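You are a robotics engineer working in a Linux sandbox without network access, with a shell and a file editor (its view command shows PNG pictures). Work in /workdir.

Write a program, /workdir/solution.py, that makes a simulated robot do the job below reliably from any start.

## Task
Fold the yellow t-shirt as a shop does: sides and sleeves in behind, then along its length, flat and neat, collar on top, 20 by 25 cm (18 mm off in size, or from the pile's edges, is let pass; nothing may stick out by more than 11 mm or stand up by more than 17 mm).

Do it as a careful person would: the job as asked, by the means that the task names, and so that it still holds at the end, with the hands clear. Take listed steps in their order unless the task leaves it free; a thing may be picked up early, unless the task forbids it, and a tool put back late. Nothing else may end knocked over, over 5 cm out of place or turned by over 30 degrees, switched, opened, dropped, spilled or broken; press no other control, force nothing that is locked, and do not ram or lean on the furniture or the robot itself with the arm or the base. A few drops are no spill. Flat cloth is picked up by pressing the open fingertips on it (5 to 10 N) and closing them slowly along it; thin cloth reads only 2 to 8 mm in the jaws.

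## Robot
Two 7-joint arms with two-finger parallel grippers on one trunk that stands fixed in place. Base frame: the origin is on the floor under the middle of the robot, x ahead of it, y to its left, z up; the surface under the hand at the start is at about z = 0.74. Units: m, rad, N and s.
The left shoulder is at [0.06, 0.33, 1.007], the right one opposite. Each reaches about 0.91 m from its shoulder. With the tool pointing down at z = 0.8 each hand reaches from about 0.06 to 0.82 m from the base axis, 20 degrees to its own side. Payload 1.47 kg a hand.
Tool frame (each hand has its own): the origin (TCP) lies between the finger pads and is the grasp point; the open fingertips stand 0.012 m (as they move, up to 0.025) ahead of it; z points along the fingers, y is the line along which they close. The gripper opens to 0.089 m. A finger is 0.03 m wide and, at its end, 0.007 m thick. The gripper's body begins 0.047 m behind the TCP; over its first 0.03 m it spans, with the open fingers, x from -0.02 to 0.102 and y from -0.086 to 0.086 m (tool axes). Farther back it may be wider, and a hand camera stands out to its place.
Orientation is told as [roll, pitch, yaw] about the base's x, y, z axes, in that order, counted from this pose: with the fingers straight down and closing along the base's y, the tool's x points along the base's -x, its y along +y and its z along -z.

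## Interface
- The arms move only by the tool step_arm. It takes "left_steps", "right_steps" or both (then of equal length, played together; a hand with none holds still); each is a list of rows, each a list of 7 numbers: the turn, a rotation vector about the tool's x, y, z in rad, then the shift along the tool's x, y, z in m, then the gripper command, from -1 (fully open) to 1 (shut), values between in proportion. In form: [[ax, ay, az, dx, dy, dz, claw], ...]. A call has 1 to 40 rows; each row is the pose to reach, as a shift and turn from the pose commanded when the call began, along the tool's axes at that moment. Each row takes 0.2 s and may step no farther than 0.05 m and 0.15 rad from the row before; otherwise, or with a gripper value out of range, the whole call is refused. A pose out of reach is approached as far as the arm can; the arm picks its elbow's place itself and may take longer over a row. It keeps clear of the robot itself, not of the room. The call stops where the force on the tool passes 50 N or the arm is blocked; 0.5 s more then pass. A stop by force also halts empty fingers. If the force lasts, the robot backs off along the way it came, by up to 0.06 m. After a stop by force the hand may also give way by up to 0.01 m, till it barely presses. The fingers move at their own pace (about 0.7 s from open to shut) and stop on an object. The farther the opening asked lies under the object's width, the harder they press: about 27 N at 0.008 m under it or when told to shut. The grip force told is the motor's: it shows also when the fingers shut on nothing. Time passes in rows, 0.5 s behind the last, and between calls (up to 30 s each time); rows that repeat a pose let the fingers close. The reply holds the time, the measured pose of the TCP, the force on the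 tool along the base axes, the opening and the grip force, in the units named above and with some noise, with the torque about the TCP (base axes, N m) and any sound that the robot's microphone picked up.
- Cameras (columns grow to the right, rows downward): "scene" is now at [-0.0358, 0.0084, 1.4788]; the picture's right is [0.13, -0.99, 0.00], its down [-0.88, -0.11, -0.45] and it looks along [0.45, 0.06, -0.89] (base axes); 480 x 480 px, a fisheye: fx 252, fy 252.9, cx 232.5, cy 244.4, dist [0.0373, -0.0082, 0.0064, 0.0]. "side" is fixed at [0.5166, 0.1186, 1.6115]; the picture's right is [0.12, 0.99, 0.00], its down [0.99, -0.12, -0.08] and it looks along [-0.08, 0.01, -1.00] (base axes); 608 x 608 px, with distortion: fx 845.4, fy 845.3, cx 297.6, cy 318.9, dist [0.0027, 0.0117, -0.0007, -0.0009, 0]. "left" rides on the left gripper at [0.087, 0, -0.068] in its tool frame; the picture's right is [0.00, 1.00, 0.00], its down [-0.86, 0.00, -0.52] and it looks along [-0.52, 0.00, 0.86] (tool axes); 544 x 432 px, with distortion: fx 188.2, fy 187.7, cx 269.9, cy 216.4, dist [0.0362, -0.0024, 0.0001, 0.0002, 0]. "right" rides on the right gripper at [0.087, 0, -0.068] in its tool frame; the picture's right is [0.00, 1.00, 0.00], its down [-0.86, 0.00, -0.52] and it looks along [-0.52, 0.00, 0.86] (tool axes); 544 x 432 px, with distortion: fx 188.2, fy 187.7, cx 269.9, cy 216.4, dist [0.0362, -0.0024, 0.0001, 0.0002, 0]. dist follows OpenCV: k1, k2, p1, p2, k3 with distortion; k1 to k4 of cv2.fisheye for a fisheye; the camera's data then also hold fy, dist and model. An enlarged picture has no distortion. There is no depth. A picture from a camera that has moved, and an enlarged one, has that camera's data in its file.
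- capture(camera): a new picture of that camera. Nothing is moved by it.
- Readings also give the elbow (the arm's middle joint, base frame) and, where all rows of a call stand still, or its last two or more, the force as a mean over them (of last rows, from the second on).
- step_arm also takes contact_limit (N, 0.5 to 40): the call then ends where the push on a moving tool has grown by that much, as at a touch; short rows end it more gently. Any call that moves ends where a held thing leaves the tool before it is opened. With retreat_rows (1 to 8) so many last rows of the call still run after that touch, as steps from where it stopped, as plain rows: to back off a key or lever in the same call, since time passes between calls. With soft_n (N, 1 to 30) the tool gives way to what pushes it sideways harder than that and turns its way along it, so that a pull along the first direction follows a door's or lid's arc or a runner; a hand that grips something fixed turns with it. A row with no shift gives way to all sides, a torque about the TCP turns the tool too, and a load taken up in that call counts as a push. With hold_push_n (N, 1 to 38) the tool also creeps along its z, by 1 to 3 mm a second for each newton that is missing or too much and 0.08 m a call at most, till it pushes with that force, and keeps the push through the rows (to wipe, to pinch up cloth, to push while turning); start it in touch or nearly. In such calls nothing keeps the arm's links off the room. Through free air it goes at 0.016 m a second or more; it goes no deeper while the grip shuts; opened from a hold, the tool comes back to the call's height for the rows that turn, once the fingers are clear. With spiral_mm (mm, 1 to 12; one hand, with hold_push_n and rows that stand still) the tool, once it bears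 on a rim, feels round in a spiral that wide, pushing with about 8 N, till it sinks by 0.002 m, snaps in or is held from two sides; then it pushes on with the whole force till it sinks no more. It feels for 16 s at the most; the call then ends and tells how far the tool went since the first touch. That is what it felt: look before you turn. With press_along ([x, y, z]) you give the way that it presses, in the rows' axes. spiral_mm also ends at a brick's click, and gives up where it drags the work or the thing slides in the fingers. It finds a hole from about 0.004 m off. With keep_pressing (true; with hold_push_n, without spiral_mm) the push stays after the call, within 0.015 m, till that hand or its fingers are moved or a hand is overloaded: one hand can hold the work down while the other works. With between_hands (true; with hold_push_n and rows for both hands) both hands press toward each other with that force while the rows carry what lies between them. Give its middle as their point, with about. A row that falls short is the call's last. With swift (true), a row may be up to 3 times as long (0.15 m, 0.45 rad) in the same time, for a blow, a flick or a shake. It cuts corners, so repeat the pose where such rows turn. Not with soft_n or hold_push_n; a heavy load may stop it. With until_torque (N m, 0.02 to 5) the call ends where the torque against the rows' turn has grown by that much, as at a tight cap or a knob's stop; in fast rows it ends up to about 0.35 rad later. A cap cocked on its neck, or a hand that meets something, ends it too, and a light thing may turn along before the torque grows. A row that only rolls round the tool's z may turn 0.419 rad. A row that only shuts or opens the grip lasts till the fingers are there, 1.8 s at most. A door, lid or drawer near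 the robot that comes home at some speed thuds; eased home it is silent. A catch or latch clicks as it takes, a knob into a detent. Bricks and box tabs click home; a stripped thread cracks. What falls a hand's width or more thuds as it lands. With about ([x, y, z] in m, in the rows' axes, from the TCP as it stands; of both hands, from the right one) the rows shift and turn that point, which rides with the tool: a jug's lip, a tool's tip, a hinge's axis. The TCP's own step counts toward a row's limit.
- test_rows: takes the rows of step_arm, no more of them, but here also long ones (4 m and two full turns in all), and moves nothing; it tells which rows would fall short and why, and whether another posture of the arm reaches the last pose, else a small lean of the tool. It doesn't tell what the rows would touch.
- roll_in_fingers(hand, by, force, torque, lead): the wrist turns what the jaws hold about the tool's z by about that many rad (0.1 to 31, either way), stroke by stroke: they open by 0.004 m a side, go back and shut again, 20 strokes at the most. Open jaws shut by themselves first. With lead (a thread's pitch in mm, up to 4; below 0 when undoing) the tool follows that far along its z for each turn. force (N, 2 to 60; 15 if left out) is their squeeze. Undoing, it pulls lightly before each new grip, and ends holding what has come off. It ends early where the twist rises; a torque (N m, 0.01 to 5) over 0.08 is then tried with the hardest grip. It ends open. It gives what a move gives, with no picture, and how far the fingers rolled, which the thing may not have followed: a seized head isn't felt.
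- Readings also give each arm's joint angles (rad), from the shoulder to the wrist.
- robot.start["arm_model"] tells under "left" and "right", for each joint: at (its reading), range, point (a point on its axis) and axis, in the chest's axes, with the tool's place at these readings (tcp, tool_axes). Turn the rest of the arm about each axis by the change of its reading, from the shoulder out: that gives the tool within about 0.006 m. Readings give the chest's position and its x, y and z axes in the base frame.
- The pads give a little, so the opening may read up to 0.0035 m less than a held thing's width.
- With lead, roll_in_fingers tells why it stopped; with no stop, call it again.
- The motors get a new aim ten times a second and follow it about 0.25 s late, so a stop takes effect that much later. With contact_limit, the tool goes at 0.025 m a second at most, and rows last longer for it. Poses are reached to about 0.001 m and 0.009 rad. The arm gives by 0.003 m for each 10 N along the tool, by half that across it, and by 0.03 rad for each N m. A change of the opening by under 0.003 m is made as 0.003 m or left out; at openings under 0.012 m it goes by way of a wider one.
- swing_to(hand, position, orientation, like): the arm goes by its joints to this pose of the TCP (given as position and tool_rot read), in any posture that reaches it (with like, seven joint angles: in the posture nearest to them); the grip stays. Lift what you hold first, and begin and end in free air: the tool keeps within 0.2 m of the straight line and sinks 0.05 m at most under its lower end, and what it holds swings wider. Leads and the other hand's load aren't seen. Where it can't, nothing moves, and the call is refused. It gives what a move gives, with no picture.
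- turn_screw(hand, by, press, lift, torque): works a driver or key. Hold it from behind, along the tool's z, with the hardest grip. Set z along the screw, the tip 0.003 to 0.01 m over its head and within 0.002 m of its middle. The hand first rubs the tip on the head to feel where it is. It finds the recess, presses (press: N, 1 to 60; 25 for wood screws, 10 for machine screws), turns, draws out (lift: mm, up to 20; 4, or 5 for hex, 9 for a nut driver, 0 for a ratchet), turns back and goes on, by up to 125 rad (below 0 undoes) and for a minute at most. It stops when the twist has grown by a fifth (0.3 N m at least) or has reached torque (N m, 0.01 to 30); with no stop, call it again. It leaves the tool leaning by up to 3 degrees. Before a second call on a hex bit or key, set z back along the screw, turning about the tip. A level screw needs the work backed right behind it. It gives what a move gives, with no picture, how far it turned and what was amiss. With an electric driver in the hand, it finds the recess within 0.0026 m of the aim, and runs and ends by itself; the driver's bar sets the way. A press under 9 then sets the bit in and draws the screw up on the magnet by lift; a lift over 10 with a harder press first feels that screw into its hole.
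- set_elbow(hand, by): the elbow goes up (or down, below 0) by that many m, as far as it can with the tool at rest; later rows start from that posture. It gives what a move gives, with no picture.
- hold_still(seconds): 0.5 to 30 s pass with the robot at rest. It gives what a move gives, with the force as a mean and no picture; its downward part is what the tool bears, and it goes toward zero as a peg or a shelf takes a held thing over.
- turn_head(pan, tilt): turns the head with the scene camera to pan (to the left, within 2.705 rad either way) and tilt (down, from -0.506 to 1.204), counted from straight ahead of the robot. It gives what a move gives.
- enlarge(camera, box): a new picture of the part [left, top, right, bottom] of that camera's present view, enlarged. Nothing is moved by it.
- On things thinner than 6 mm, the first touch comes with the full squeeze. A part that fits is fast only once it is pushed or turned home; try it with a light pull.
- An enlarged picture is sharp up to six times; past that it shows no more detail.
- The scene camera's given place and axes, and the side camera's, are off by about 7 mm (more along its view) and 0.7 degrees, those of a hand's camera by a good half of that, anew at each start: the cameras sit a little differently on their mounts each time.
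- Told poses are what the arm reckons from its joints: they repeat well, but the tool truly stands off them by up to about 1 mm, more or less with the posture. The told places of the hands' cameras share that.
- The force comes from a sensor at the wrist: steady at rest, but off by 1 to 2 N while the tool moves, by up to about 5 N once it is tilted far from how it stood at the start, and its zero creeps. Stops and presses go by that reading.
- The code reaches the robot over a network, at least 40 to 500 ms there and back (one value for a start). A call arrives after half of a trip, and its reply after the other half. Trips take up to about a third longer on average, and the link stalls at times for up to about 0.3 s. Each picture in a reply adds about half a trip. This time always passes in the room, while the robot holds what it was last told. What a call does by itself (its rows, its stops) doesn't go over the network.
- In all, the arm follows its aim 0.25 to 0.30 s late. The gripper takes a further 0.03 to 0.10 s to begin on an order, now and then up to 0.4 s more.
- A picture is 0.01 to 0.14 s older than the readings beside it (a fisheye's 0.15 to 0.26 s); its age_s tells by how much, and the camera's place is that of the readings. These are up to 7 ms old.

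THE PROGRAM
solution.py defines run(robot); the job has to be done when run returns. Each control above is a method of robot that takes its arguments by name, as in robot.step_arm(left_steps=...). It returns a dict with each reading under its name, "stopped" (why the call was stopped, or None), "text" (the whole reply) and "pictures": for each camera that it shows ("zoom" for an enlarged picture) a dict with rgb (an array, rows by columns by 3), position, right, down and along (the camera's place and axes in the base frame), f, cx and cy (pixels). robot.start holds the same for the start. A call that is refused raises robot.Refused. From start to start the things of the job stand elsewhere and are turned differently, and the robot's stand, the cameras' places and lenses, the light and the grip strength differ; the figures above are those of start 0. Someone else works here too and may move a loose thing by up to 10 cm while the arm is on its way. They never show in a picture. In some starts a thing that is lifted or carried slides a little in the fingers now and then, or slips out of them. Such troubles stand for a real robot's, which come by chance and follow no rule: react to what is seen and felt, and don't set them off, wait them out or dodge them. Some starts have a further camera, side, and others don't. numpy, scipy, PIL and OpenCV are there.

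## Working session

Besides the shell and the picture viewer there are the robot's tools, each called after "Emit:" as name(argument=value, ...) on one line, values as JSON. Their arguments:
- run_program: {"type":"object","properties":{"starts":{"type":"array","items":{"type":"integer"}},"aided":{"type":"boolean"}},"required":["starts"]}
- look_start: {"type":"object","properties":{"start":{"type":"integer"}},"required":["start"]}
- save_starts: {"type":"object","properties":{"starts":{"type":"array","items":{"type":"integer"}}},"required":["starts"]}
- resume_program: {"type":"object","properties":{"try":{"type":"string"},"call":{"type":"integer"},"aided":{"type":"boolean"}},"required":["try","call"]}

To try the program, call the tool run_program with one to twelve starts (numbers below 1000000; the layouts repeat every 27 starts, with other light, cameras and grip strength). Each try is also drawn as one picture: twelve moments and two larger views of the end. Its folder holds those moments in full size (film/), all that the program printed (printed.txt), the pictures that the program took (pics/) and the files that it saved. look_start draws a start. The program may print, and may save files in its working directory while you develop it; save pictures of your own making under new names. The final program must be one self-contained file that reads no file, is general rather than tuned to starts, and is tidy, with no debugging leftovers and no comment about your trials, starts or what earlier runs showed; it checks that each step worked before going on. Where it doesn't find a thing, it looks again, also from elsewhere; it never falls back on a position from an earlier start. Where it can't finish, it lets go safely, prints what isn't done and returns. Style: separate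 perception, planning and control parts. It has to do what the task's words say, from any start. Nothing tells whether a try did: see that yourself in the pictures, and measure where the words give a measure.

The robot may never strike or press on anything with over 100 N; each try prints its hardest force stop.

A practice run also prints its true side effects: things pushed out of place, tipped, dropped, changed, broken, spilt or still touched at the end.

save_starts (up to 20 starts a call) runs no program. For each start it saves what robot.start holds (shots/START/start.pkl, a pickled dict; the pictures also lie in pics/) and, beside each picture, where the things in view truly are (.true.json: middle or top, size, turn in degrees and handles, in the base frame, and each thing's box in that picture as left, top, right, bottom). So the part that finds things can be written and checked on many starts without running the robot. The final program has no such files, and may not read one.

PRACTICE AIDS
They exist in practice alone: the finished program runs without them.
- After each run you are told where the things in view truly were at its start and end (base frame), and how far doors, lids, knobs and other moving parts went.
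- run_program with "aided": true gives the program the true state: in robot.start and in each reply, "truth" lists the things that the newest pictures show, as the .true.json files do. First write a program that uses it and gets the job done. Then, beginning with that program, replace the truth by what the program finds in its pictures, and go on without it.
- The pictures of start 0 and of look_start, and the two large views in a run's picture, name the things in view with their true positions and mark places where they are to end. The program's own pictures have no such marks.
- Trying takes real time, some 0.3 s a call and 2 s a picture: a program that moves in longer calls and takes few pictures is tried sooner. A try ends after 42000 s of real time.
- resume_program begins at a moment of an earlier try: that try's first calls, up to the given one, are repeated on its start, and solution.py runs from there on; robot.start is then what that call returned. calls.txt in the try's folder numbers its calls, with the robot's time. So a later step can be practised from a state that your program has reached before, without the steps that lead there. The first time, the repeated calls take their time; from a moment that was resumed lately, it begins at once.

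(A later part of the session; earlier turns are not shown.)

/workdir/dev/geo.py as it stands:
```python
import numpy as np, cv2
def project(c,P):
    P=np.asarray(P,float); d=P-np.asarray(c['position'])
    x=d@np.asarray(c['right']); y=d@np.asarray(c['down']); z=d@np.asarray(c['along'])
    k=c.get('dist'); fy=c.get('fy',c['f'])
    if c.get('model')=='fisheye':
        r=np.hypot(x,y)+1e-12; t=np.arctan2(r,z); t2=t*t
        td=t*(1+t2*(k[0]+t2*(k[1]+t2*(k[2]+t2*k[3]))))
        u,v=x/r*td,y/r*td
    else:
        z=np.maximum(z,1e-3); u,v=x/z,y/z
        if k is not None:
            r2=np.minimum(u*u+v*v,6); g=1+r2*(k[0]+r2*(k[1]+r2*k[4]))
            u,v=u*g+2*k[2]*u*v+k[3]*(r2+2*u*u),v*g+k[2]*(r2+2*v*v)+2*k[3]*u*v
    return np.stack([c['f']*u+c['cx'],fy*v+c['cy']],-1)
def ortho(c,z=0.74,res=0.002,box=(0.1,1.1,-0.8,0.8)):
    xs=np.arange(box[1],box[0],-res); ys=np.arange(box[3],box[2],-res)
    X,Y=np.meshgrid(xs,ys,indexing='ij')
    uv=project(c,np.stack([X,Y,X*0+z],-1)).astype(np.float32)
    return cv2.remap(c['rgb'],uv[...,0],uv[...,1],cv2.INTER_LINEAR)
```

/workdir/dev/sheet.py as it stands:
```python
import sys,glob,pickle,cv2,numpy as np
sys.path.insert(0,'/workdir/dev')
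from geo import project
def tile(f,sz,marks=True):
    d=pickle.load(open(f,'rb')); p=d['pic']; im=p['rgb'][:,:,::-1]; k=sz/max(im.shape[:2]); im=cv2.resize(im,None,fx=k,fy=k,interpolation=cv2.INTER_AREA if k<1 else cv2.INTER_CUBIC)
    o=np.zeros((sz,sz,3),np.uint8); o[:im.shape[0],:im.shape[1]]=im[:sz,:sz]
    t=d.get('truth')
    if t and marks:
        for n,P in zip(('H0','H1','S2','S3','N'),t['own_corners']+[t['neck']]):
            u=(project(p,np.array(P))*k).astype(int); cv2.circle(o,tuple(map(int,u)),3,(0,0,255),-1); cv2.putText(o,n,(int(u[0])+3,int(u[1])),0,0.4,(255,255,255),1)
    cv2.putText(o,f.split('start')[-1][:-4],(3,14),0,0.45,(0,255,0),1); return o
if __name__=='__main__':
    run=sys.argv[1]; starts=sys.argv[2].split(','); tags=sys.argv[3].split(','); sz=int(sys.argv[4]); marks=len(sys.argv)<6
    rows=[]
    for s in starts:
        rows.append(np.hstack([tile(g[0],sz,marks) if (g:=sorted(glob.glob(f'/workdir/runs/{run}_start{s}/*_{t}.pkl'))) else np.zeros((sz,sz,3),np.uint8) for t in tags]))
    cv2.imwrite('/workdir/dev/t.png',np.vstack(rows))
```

View /workdir/dev/t.png

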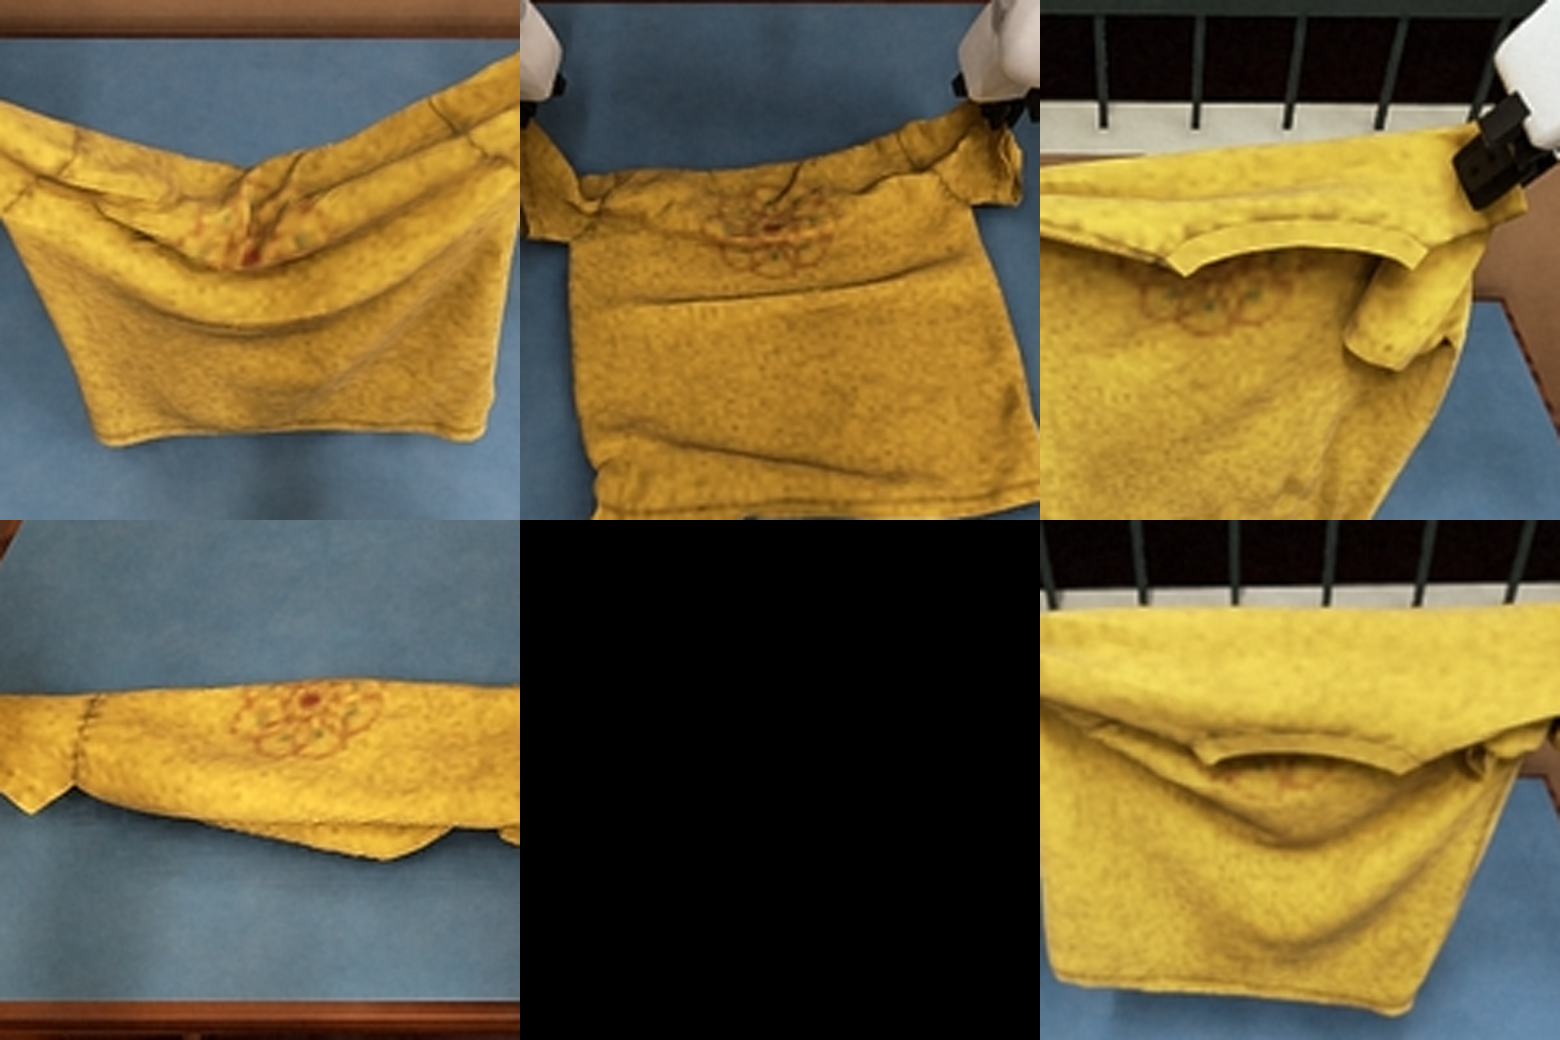

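```bash
cd /workdir; python3 - <<'E'
import pickle,glob
for s in (0,1,2,5,15,18):
    for f in sorted(glob.glob(f'runs/004_start{s}/*.pkl'))[:8]:
        r=pickle.load(open(f,'rb'))['r']; print(s,f.split('/')[-1][:12].ljust(12),'L',[round(x,2) for x in r['left_joint angles']],[round(x,2) for x in r['left_elbow']],'R',[round(x,2) for x in r['right_joint angles']],[round(x,2) for x in r['right_elbow']])
E
grep -E 'TEXT|pinch ' runs/004_start15/printed.txt | cut -c1-200 | head -6; for s in 0 1 2 4 5 8 11 18; do echo start $s; grep -E -A1 'pinched|pressed|over' runs/004_start$s/printed.txt | grep -v -E 'own|--|resync' | sed -E 's/wall [0-9]+//' | awk '{print $2,$4}' | tr '\n' ' '; echo; done
```

```text
0 003_parkscen L [0.33, -0.34, -0.7, 2.05, -0.22, 1.35, -0.29] [0.01, 0.38, 1.3] R [-0.24, -0.25, -0.22, 2.06, -0.05, 1.33, -0.44] [0.03, -0.34, 1.3]
0 008_hungzsce L [0.76, -0.02, -0.13, 1.09, 0.01, 1.18, -0.01] [0.1, 0.3, 1.3] R [-0.24, -0.25, -0.22, 2.06, -0.06, 1.33, -0.44] [0.03, -0.34, 1.3]
0 010_laidzsce L [0.37, 0.13, -0.82, 2.4, 0.23, 0.37, -0.17] [0.14, 0.34, 1.29] R [-0.24, -0.25, -0.22, 2.06, -0.06, 1.33, -0.44] [0.03, -0.34, 1.3]
0 016_diagzsce L [0.69, -0.69, -0.25, 2.08, -0.19, 1.34, 0.1] [-0.05, 0.43, 1.27] R [0.22, -0.65, 0.04, 2.08, 0.07, 1.32, -0.13] [-0.07, -0.36, 1.27]
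0 018_laid2zsc L [0.49, 0.65, -0.38, 1.7, 0.47, 0.46, -0.31] [0.26, 0.25, 1.21] R [0.16, 0.61, 0.0, 1.72, 0.01, 0.41, -0.01] [0.27, -0.3, 1.22]
0 025_sleevesz L [0.78, -0.74, -0.15, 1.92, -0.17, 1.36, 0.1] [-0.05, 0.45, 1.26] R [0.61, -0.72, -0.09, 1.92, -0.05, 1.35, 0.0] [-0.06, -0.42, 1.26]
0 028_flatzsce L [0.41, -0.35, -0.76, 2.04, -0.25, 1.37, -0.27] [0.01, 0.39, 1.29] R [0.23, -0.3, -0.62, 2.04, -0.18, 1.35, -0.33] [0.02, -0.37, 1.3]
0 030_flatleft L [0.65, 0.03, 0.07, 1.66, -0.41, 1.07, 0.85] [0.11, 0.29, 1.3] R [0.23, -0.3, -0.62, 2.04, -0.18, 1.35, -0.33] [0.02, -0.37, 1.3]
1 003_parkscen L [0.49, -0.39, -0.82, 2.05, -0.29, 1.37, -0.23] [0.01, 0.4, 1.29] R [-0.07, -0.26, -0.37, 2.05, -0.09, 1.34, -0.4] [0.03, -0.35, 1.3]
1 007_hungzsce L [1.06, -0.02, -0.41, 1.09, -0.01, 1.17, 0.0] [0.1, 0.3, 1.3] R [-0.07, -0.26, -0.37, 2.05, -0.09, 1.34, -0.41] [0.03, -0.35, 1.3]
1 009_laidzsce L [0.61, 0.16, -1.06, 2.39, 0.34, 0.39, -0.26] [0.14, 0.33, 1.29] R [-0.07, -0.26, -0.37, 2.05, -0.09, 1.33, -0.41] [0.03, -0.35, 1.3]
1 014_diagzsce L [0.98, -0.71, -0.26, 2.09, -0.21, 1.35, 0.11] [-0.01, 0.46, 1.26] R [0.8, -0.68, -0.16, 2.09, -0.1, 1.33, 0.01] [-0.04, -0.44, 1.27]
1 016_laid2zsc L [0.73, 0.6, -0.47, 1.81, 0.57, 0.43, -0.39] [0.23, 0.21, 1.22] R [0.6, 0.57, -0.33, 1.82, 0.4, 0.4, -0.27] [0.23, -0.23, 1.23]
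1 022_sleevesz L [1.04, -0.88, -0.22, 1.94, -0.25, 1.46, 0.1] [-0.03, 0.5, 1.23] R [0.93, -0.86, -0.19, 1.94, -0.18, 1.45, 0.04] [-0.04, -0.49, 1.24]
1 025_flatzsce L [0.75, -0.53, -0.98, 2.04, -0.43, 1.43, -0.1] [-0.0, 0.45, 1.27] R [0.69, -0.48, -0.95, 2.04, -0.39, 1.41, -0.14] [0.0, -0.43, 1.28]
1 027_flatleft L [0.92, -0.07, -0.13, 1.77, -0.44, 1.08, 0.93] [0.08, 0.31, 1.3] R [0.69, -0.48, -0.95, 2.04, -0.39, 1.41, -0.14] [0.0, -0.43, 1.28]
2 003_parkscen L [0.14, -0.29, -0.54, 2.06, -0.15, 1.33, -0.35] [0.02, 0.36, 1.3] R [0.46, -0.38, -0.8, 2.05, -0.27, 1.37, -0.24] [0.01, -0.4, 1.29]
2 008_hungzsce L [0.69, 0.01, -0.09, 1.15, 0.0, 0.99, 0.0] [0.11, 0.3, 1.3] R [0.46, -0.38, -0.8, 2.05, -0.27, 1.37, -0.24] [0.01, -0.4, 1.29]
2 010_laidzsce L [0.26, 0.25, -0.68, 2.25, 0.37, 0.41, -0.27] [0.18, 0.33, 1.28] R [0.46, -0.38, -0.8, 2.05, -0.27, 1.37, -0.24] [0.01, -0.4, 1.29]
2 016_diagzsce L [0.65, -0.55, -0.3, 2.0, -0.18, 1.26, 0.08] [-0.02, 0.41, 1.28] R [0.81, -0.56, -0.39, 1.99, -0.28, 1.3, 0.16] [-0.01, -0.43, 1.28]
2 018_laid2zsc L [0.37, 0.81, -0.34, 1.42, 0.4, 0.57, -0.24] [0.29, 0.26, 1.17] R [0.47, 0.84, -0.47, 1.39, 0.56, 0.61, -0.32] [0.29, -0.24, 1.17]
2 025_sleevesz L [0.7, -0.61, -0.2, 1.84, -0.15, 1.31, 0.06] [-0.03, 0.42, 1.28] R [0.98, -0.64, -0.34, 1.82, -0.32, 1.35, 0.18] [-0.0, -0.45, 1.27]
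2 028_flatzsce L [0.25, -0.31, -0.63, 2.05, -0.19, 1.34, -0.32] [0.02, 0.37, 1.3] R [0.63, -0.45, -0.92, 2.04, -0.36, 1.4, -0.17] [0.0, -0.42, 1.28]
2 030_flatleft L [0.59, 0.19, 0.07, 1.47, -0.4, 1.07, 0.78] [0.15, 0.27, 1.28] R [0.63, -0.45, -0.92, 2.04, -0.36, 1.4, -0.17] [0.0, -0.42, 1.28]
5 003_parkscen L [-0.03, -0.26, -0.4, 2.05, -0.1, 1.34, -0.39] [0.03, 0.35, 1.3] R [0.42, -0.36, -0.77, 2.05, -0.25, 1.36, -0.26] [0.01, -0.39, 1.29]
5 007_hungzsce L [0.42, -0.01, 0.22, 1.08, 0.01, 1.18, -0.0] [0.1, 0.3, 1.3] R [0.42, -0.36, -0.77, 2.05, -0.25, 1.36, -0.27] [0.01, -0.39, 1.29]
5 009_laidzsce L [-0.12, 0.08, -0.34, 2.41, 0.06, 0.36, -0.05] [0.13, 0.36, 1.29] R [0.42, -0.36, -0.77, 2.05, -0.25, 1.36, -0.27] [0.01, -0.39, 1.29]
5 014_diagzsce L [0.26, -0.69, -0.02, 2.1, 0.01, 1.33, -0.06] [-0.08, 0.37, 1.27] R [0.79, -0.74, -0.31, 2.09, -0.29, 1.37, 0.21] [-0.04, -0.46, 1.26]
5 016_laid2zsc L [0.18, 0.59, -0.06, 1.75, 0.08, 0.41, -0.06] [0.27, 0.3, 1.22] R [0.56, 0.66, -0.49, 1.72, 0.58, 0.48, -0.39] [0.26, -0.24, 1.21]
5 022_sleevesz L [0.34, -0.77, -0.03, 1.93, 0.09, 1.39, -0.18] [-0.1, 0.39, 1.25] R [0.74, -0.8, -0.19, 1.93, -0.17, 1.41, 0.04] [-0.06, -0.45, 1.25]
5 025_flatzsce L [-0.07, -0.26, -0.37, 2.05, -0.1, 1.33, -0.4] [0.03, 0.35, 1.3] R [0.43, -0.36, -0.78, 2.05, -0.26, 1.36, -0.25] [0.01, -0.39, 1.29]
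5 027_flatleft L [0.23, 0.03, 0.5, 1.66, -0.44, 1.07, 0.87] [0.11, 0.29, 1.3] R [0.43, -0.36, -0.78, 2.05, -0.26, 1.36, -0.25] [0.01, -0.39, 1.29]
15 003_parkscen L [0.15, -0.29, -0.55, 2.06, -0.15, 1.34, -0.35] [0.02, 0.36, 1.3] R [0.48, -0.38, -0.81, 2.05, -0.28, 1.37, -0.24] [0.01, -0.4, 1.29]
15 007_hungzsce L [0.72, 0.04, -0.13, 1.1, 0.01, 1.01, -0.0] [0.11, 0.29, 1.3] R [0.48, -0.38, -0.81, 2.05, -0.28, 1.37, -0.24] [0.01, -0.4, 1.29]
15 009_laidzsce L [0.28, 0.27, -0.7, 2.22, 0.38, 0.44, -0.27] [0.18, 0.33, 1.28] R [0.47, -0.38, -0.81, 2.05, -0.28, 1.37, -0.24] [0.01, -0.4, 1.29]
15 014_diagzsce L [0.72, -0.5, -0.32, 1.95, -0.18, 1.27, 0.06] [-0.0, 0.41, 1.29] R [2.37, -0.63, -1.19, 1.32, 2.28, -1.65, -2.6] [0.21, -0.41, 1.26]
15 016_laid2zsc L [0.52, 0.55, -0.42, 1.67, 0.38, 0.59, -0.28] [0.24, 0.25, 1.23] R [3.05, -1.28, -1.56, 0.6, 1.61, -1.43, -2.82] [0.34, -0.3, 1.09]
15 022_sleevesz L [0.43, 0.51, -0.44, 1.68, 0.44, 0.64, -0.42] [0.24, 0.27, 1.24] R [2.82, -1.26, -1.51, 0.99, 1.58, -1.42, -2.6] [0.34, -0.37, 1.1]
15 025_flatzsce L [0.37, 0.67, -0.4, 1.5, 0.49, 0.56, -0.39] [0.27, 0.27, 1.21] R [3.06, -1.32, -1.56, 0.52, 1.54, -1.31, -2.83] [0.35, -0.3, 1.08]
15 027_flatleft L [1.23, 0.25, -0.69, 1.47, -0.17, 1.02, 0.65] [0.13, 0.24, 1.28] R [3.03, -1.32, -1.56, 0.58, 1.53, -1.3, -2.8] [0.35, -0.31, 1.08]
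18 003_parkscen L [-0.16, -0.26, -0.29, 2.06, -0.07, 1.33, -0.42] [0.03, 0.34, 1.3] R [0.42, -0.35, -0.77, 2.05, -0.24, 1.36, -0.27] [0.01, -0.39, 1.29]
18 008_hungzsce L [0.39, -0.02, 0.25, 1.1, 0.01, 1.16, -0.01] [0.1, 0.3, 1.3] R [0.42, -0.35, -0.77, 2.05, -0.24, 1.36, -0.27] [0.01, -0.39, 1.29]
18 010_laidzsce L [-0.15, 0.08, -0.32, 2.41, 0.05, 0.36, -0.04] [0.13, 0.36, 1.29] R [0.42, -0.35, -0.77, 2.05, -0.24, 1.36, -0.27] [0.01, -0.39, 1.29]
18 016_diagzsce L [0.29, -0.96, 0.0, 2.22, 0.07, 1.49, -0.18] [-0.14, 0.39, 1.22] R [0.78, -0.99, -0.18, 2.22, -0.22, 1.51, 0.15] [-0.09, -0.49, 1.21]
18 018_laid2zsc L [0.19, 0.34, -0.03, 2.17, 0.03, 0.24, -0.03] [0.2, 0.3, 1.27] R [0.7, 0.39, -0.52, 2.14, 0.56, 0.3, -0.41] [0.19, -0.25, 1.26]
18 025_sleevesz L [0.42, -0.97, -0.02, 1.99, 0.15, 1.55, -0.25] [-0.13, 0.42, 1.22] R [1.26, -1.04, -0.17, 1.98, -0.38, 1.62, 0.3] [-0.0, -0.55, 1.2]
18 028_flatzsce L [0.04, -0.28, -0.46, 2.06, -0.12, 1.34, -0.38] [0.03, 0.35, 1.3] R [0.85, -0.62, -1.02, 2.03, -0.53, 1.48, -0.02] [-0.0, -0.47, 1.26]
18 030_flatleft L [0.22, -0.25, 0.57, 1.9, -0.28, 1.07, 0.89] [0.03, 0.31, 1.3] R [0.86, -0.62, -1.02, 2.02, -0.53, 1.48, -0.02] [-0.0, -0.47, 1.26]
pinch left [ 0.59   0.096  0.771 -1.694 -0.    -0.     0.05 ]
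pinch right [0.587 0.357 0.76  0.935 0.945 1.279 0.05 ]
   TEXT ['right hand out of reach, approached as far as the arm can: row 17 (row 17: joint 1 at its end (1 is at the shoulder); short by 0.034 m and 0.07 rad)']
   TEXT ['right hand out of reach, approached as far as the arm can: row 9 (row 9: joint 1 at its end (1 is at the shoulder); short by 0.04 m and 0.017 rad)']
   TEXT ['right hand out of reach, approached as far as the arm can: row 2 (row 2: joint 1 at its end (1 is at the shoulder); short by 0.017 m and 0.0 rad)']
pinch right [ 0.625  0.198  0.773 -0.146  0.564 -0.083  0.05 ]
start 0
over 10.5 pressed 12.5 pinched 20.4 over 36.1 pressed 37.6 pinched 45.6 over 60.7 pressed 62.1 pinched 69.6 
start 1
pressed 10.9 pinched 14.1 pressed 27.7 pinched 35.4 pressed 48.9 pinched 52.4 
start 2
over 11.7 pressed 13.2 pinched 25.5 over 40.4 pressed 42.5 pinched 50.0 over 65.5 pressed 67.0 pinched 74.9 
start 4
over 11.1 pressed 12.7 pinched 15.9 over 30.9 pressed 32.5 pinched 40.9 over 58.6 pressed 60.2 pinched 68.1 
start 5
pressed 10.7 pinched 18.6 pressed 30.6 pinched 33.6 pressed 47.2 pinched 50.0 
start 8
over 10.7 pressed 12.2 pinched 19.4 over 33.8 pressed 35.9 pinched 39.8 over 54.4 pressed 55.9 pinched 64.0 
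start 11
pressed 9.9 pinched 12.6 pressed 25.1 pinched 32.6 pressed 47.1 pinched 54.5 
start 18
over 11.8 pressed 13.5 pinched 26.0 over 41.7 pressed 43.4 pinched 51.2 over 68.3 pressed 70.0 pinched 73.6 
```

```bash
cd /workdir; python3 dev/sheet.py 004 1,2,11,18 hungzscene,laidzscene,diagzscene,laid2zscene,sleeveszscene 340
```

```text
(no output)
```

View /workdir/dev/t.png

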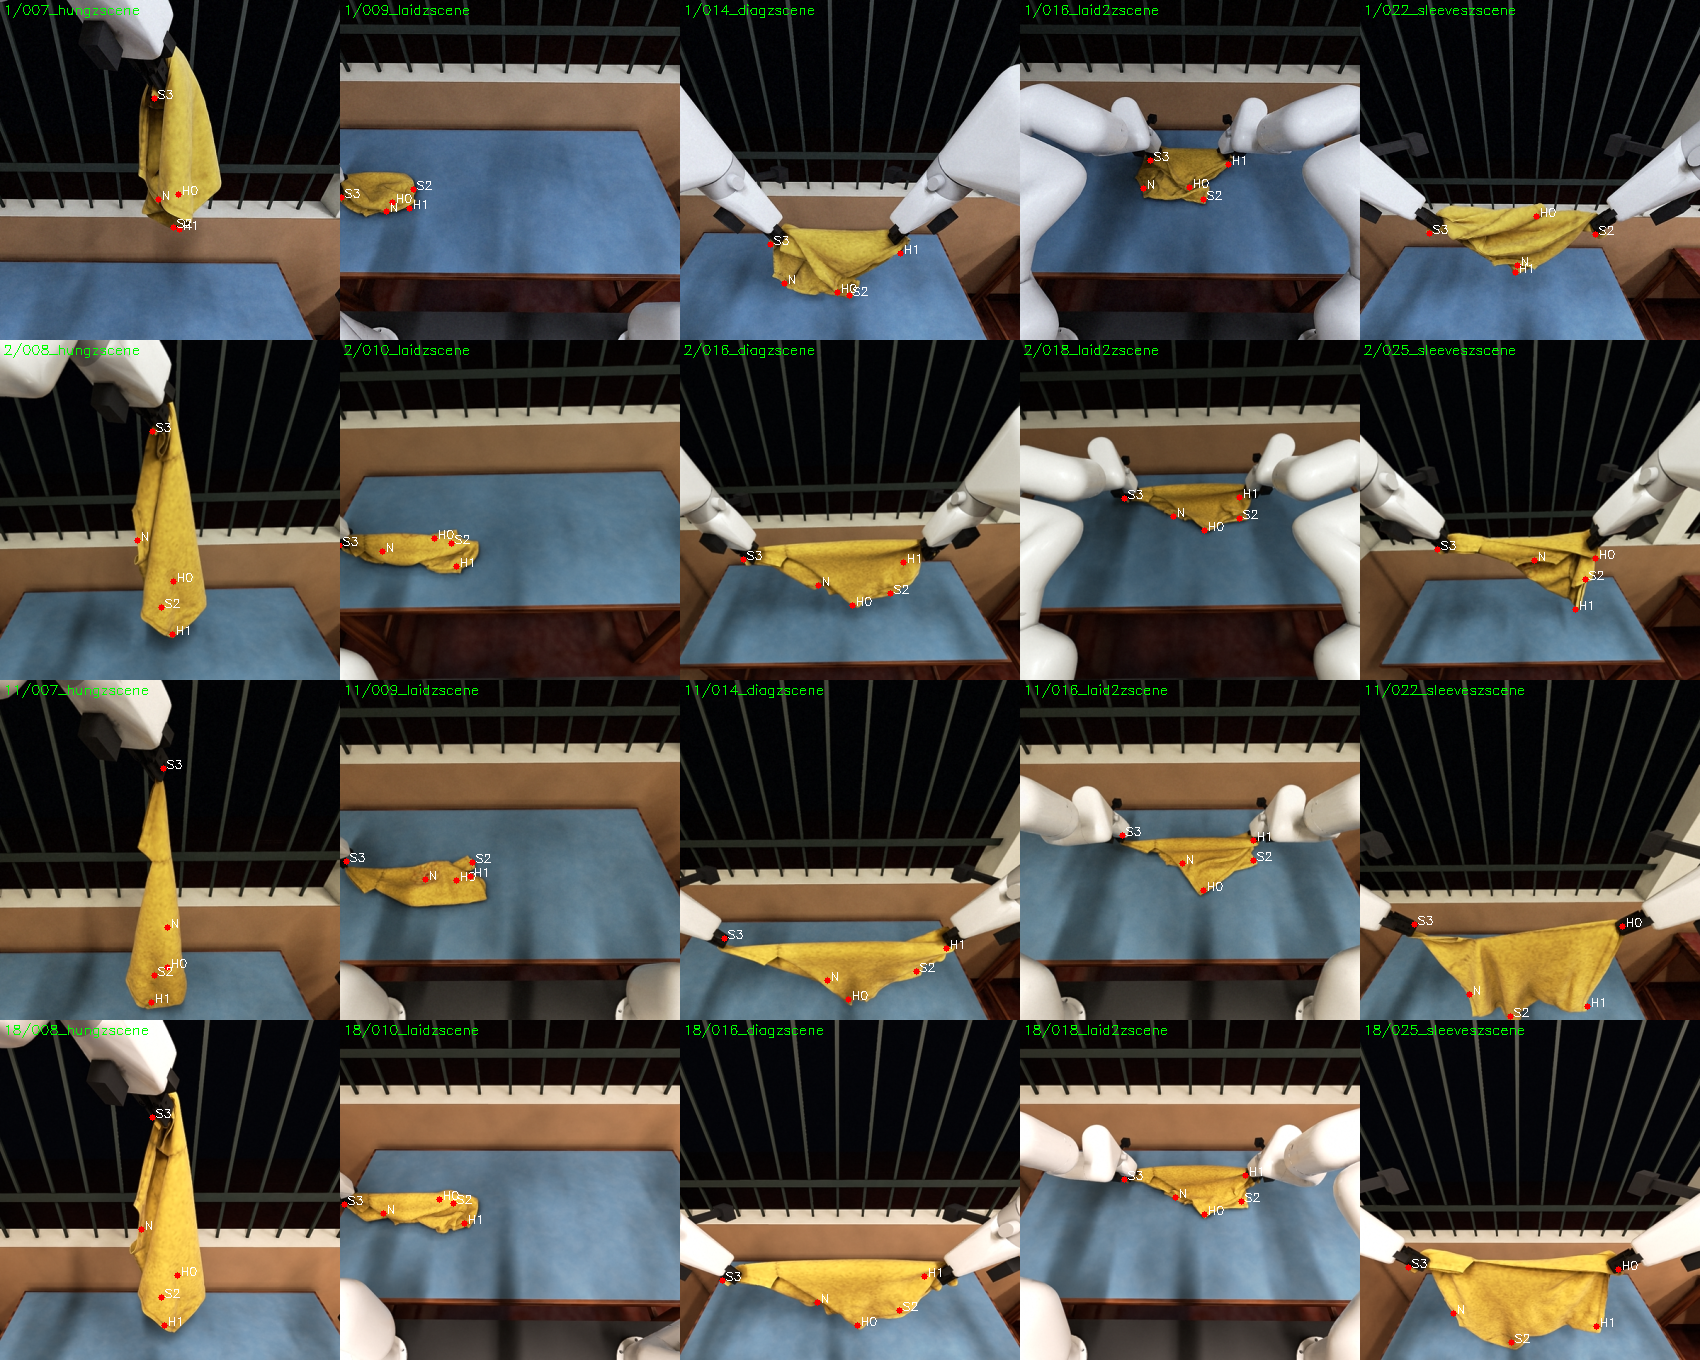

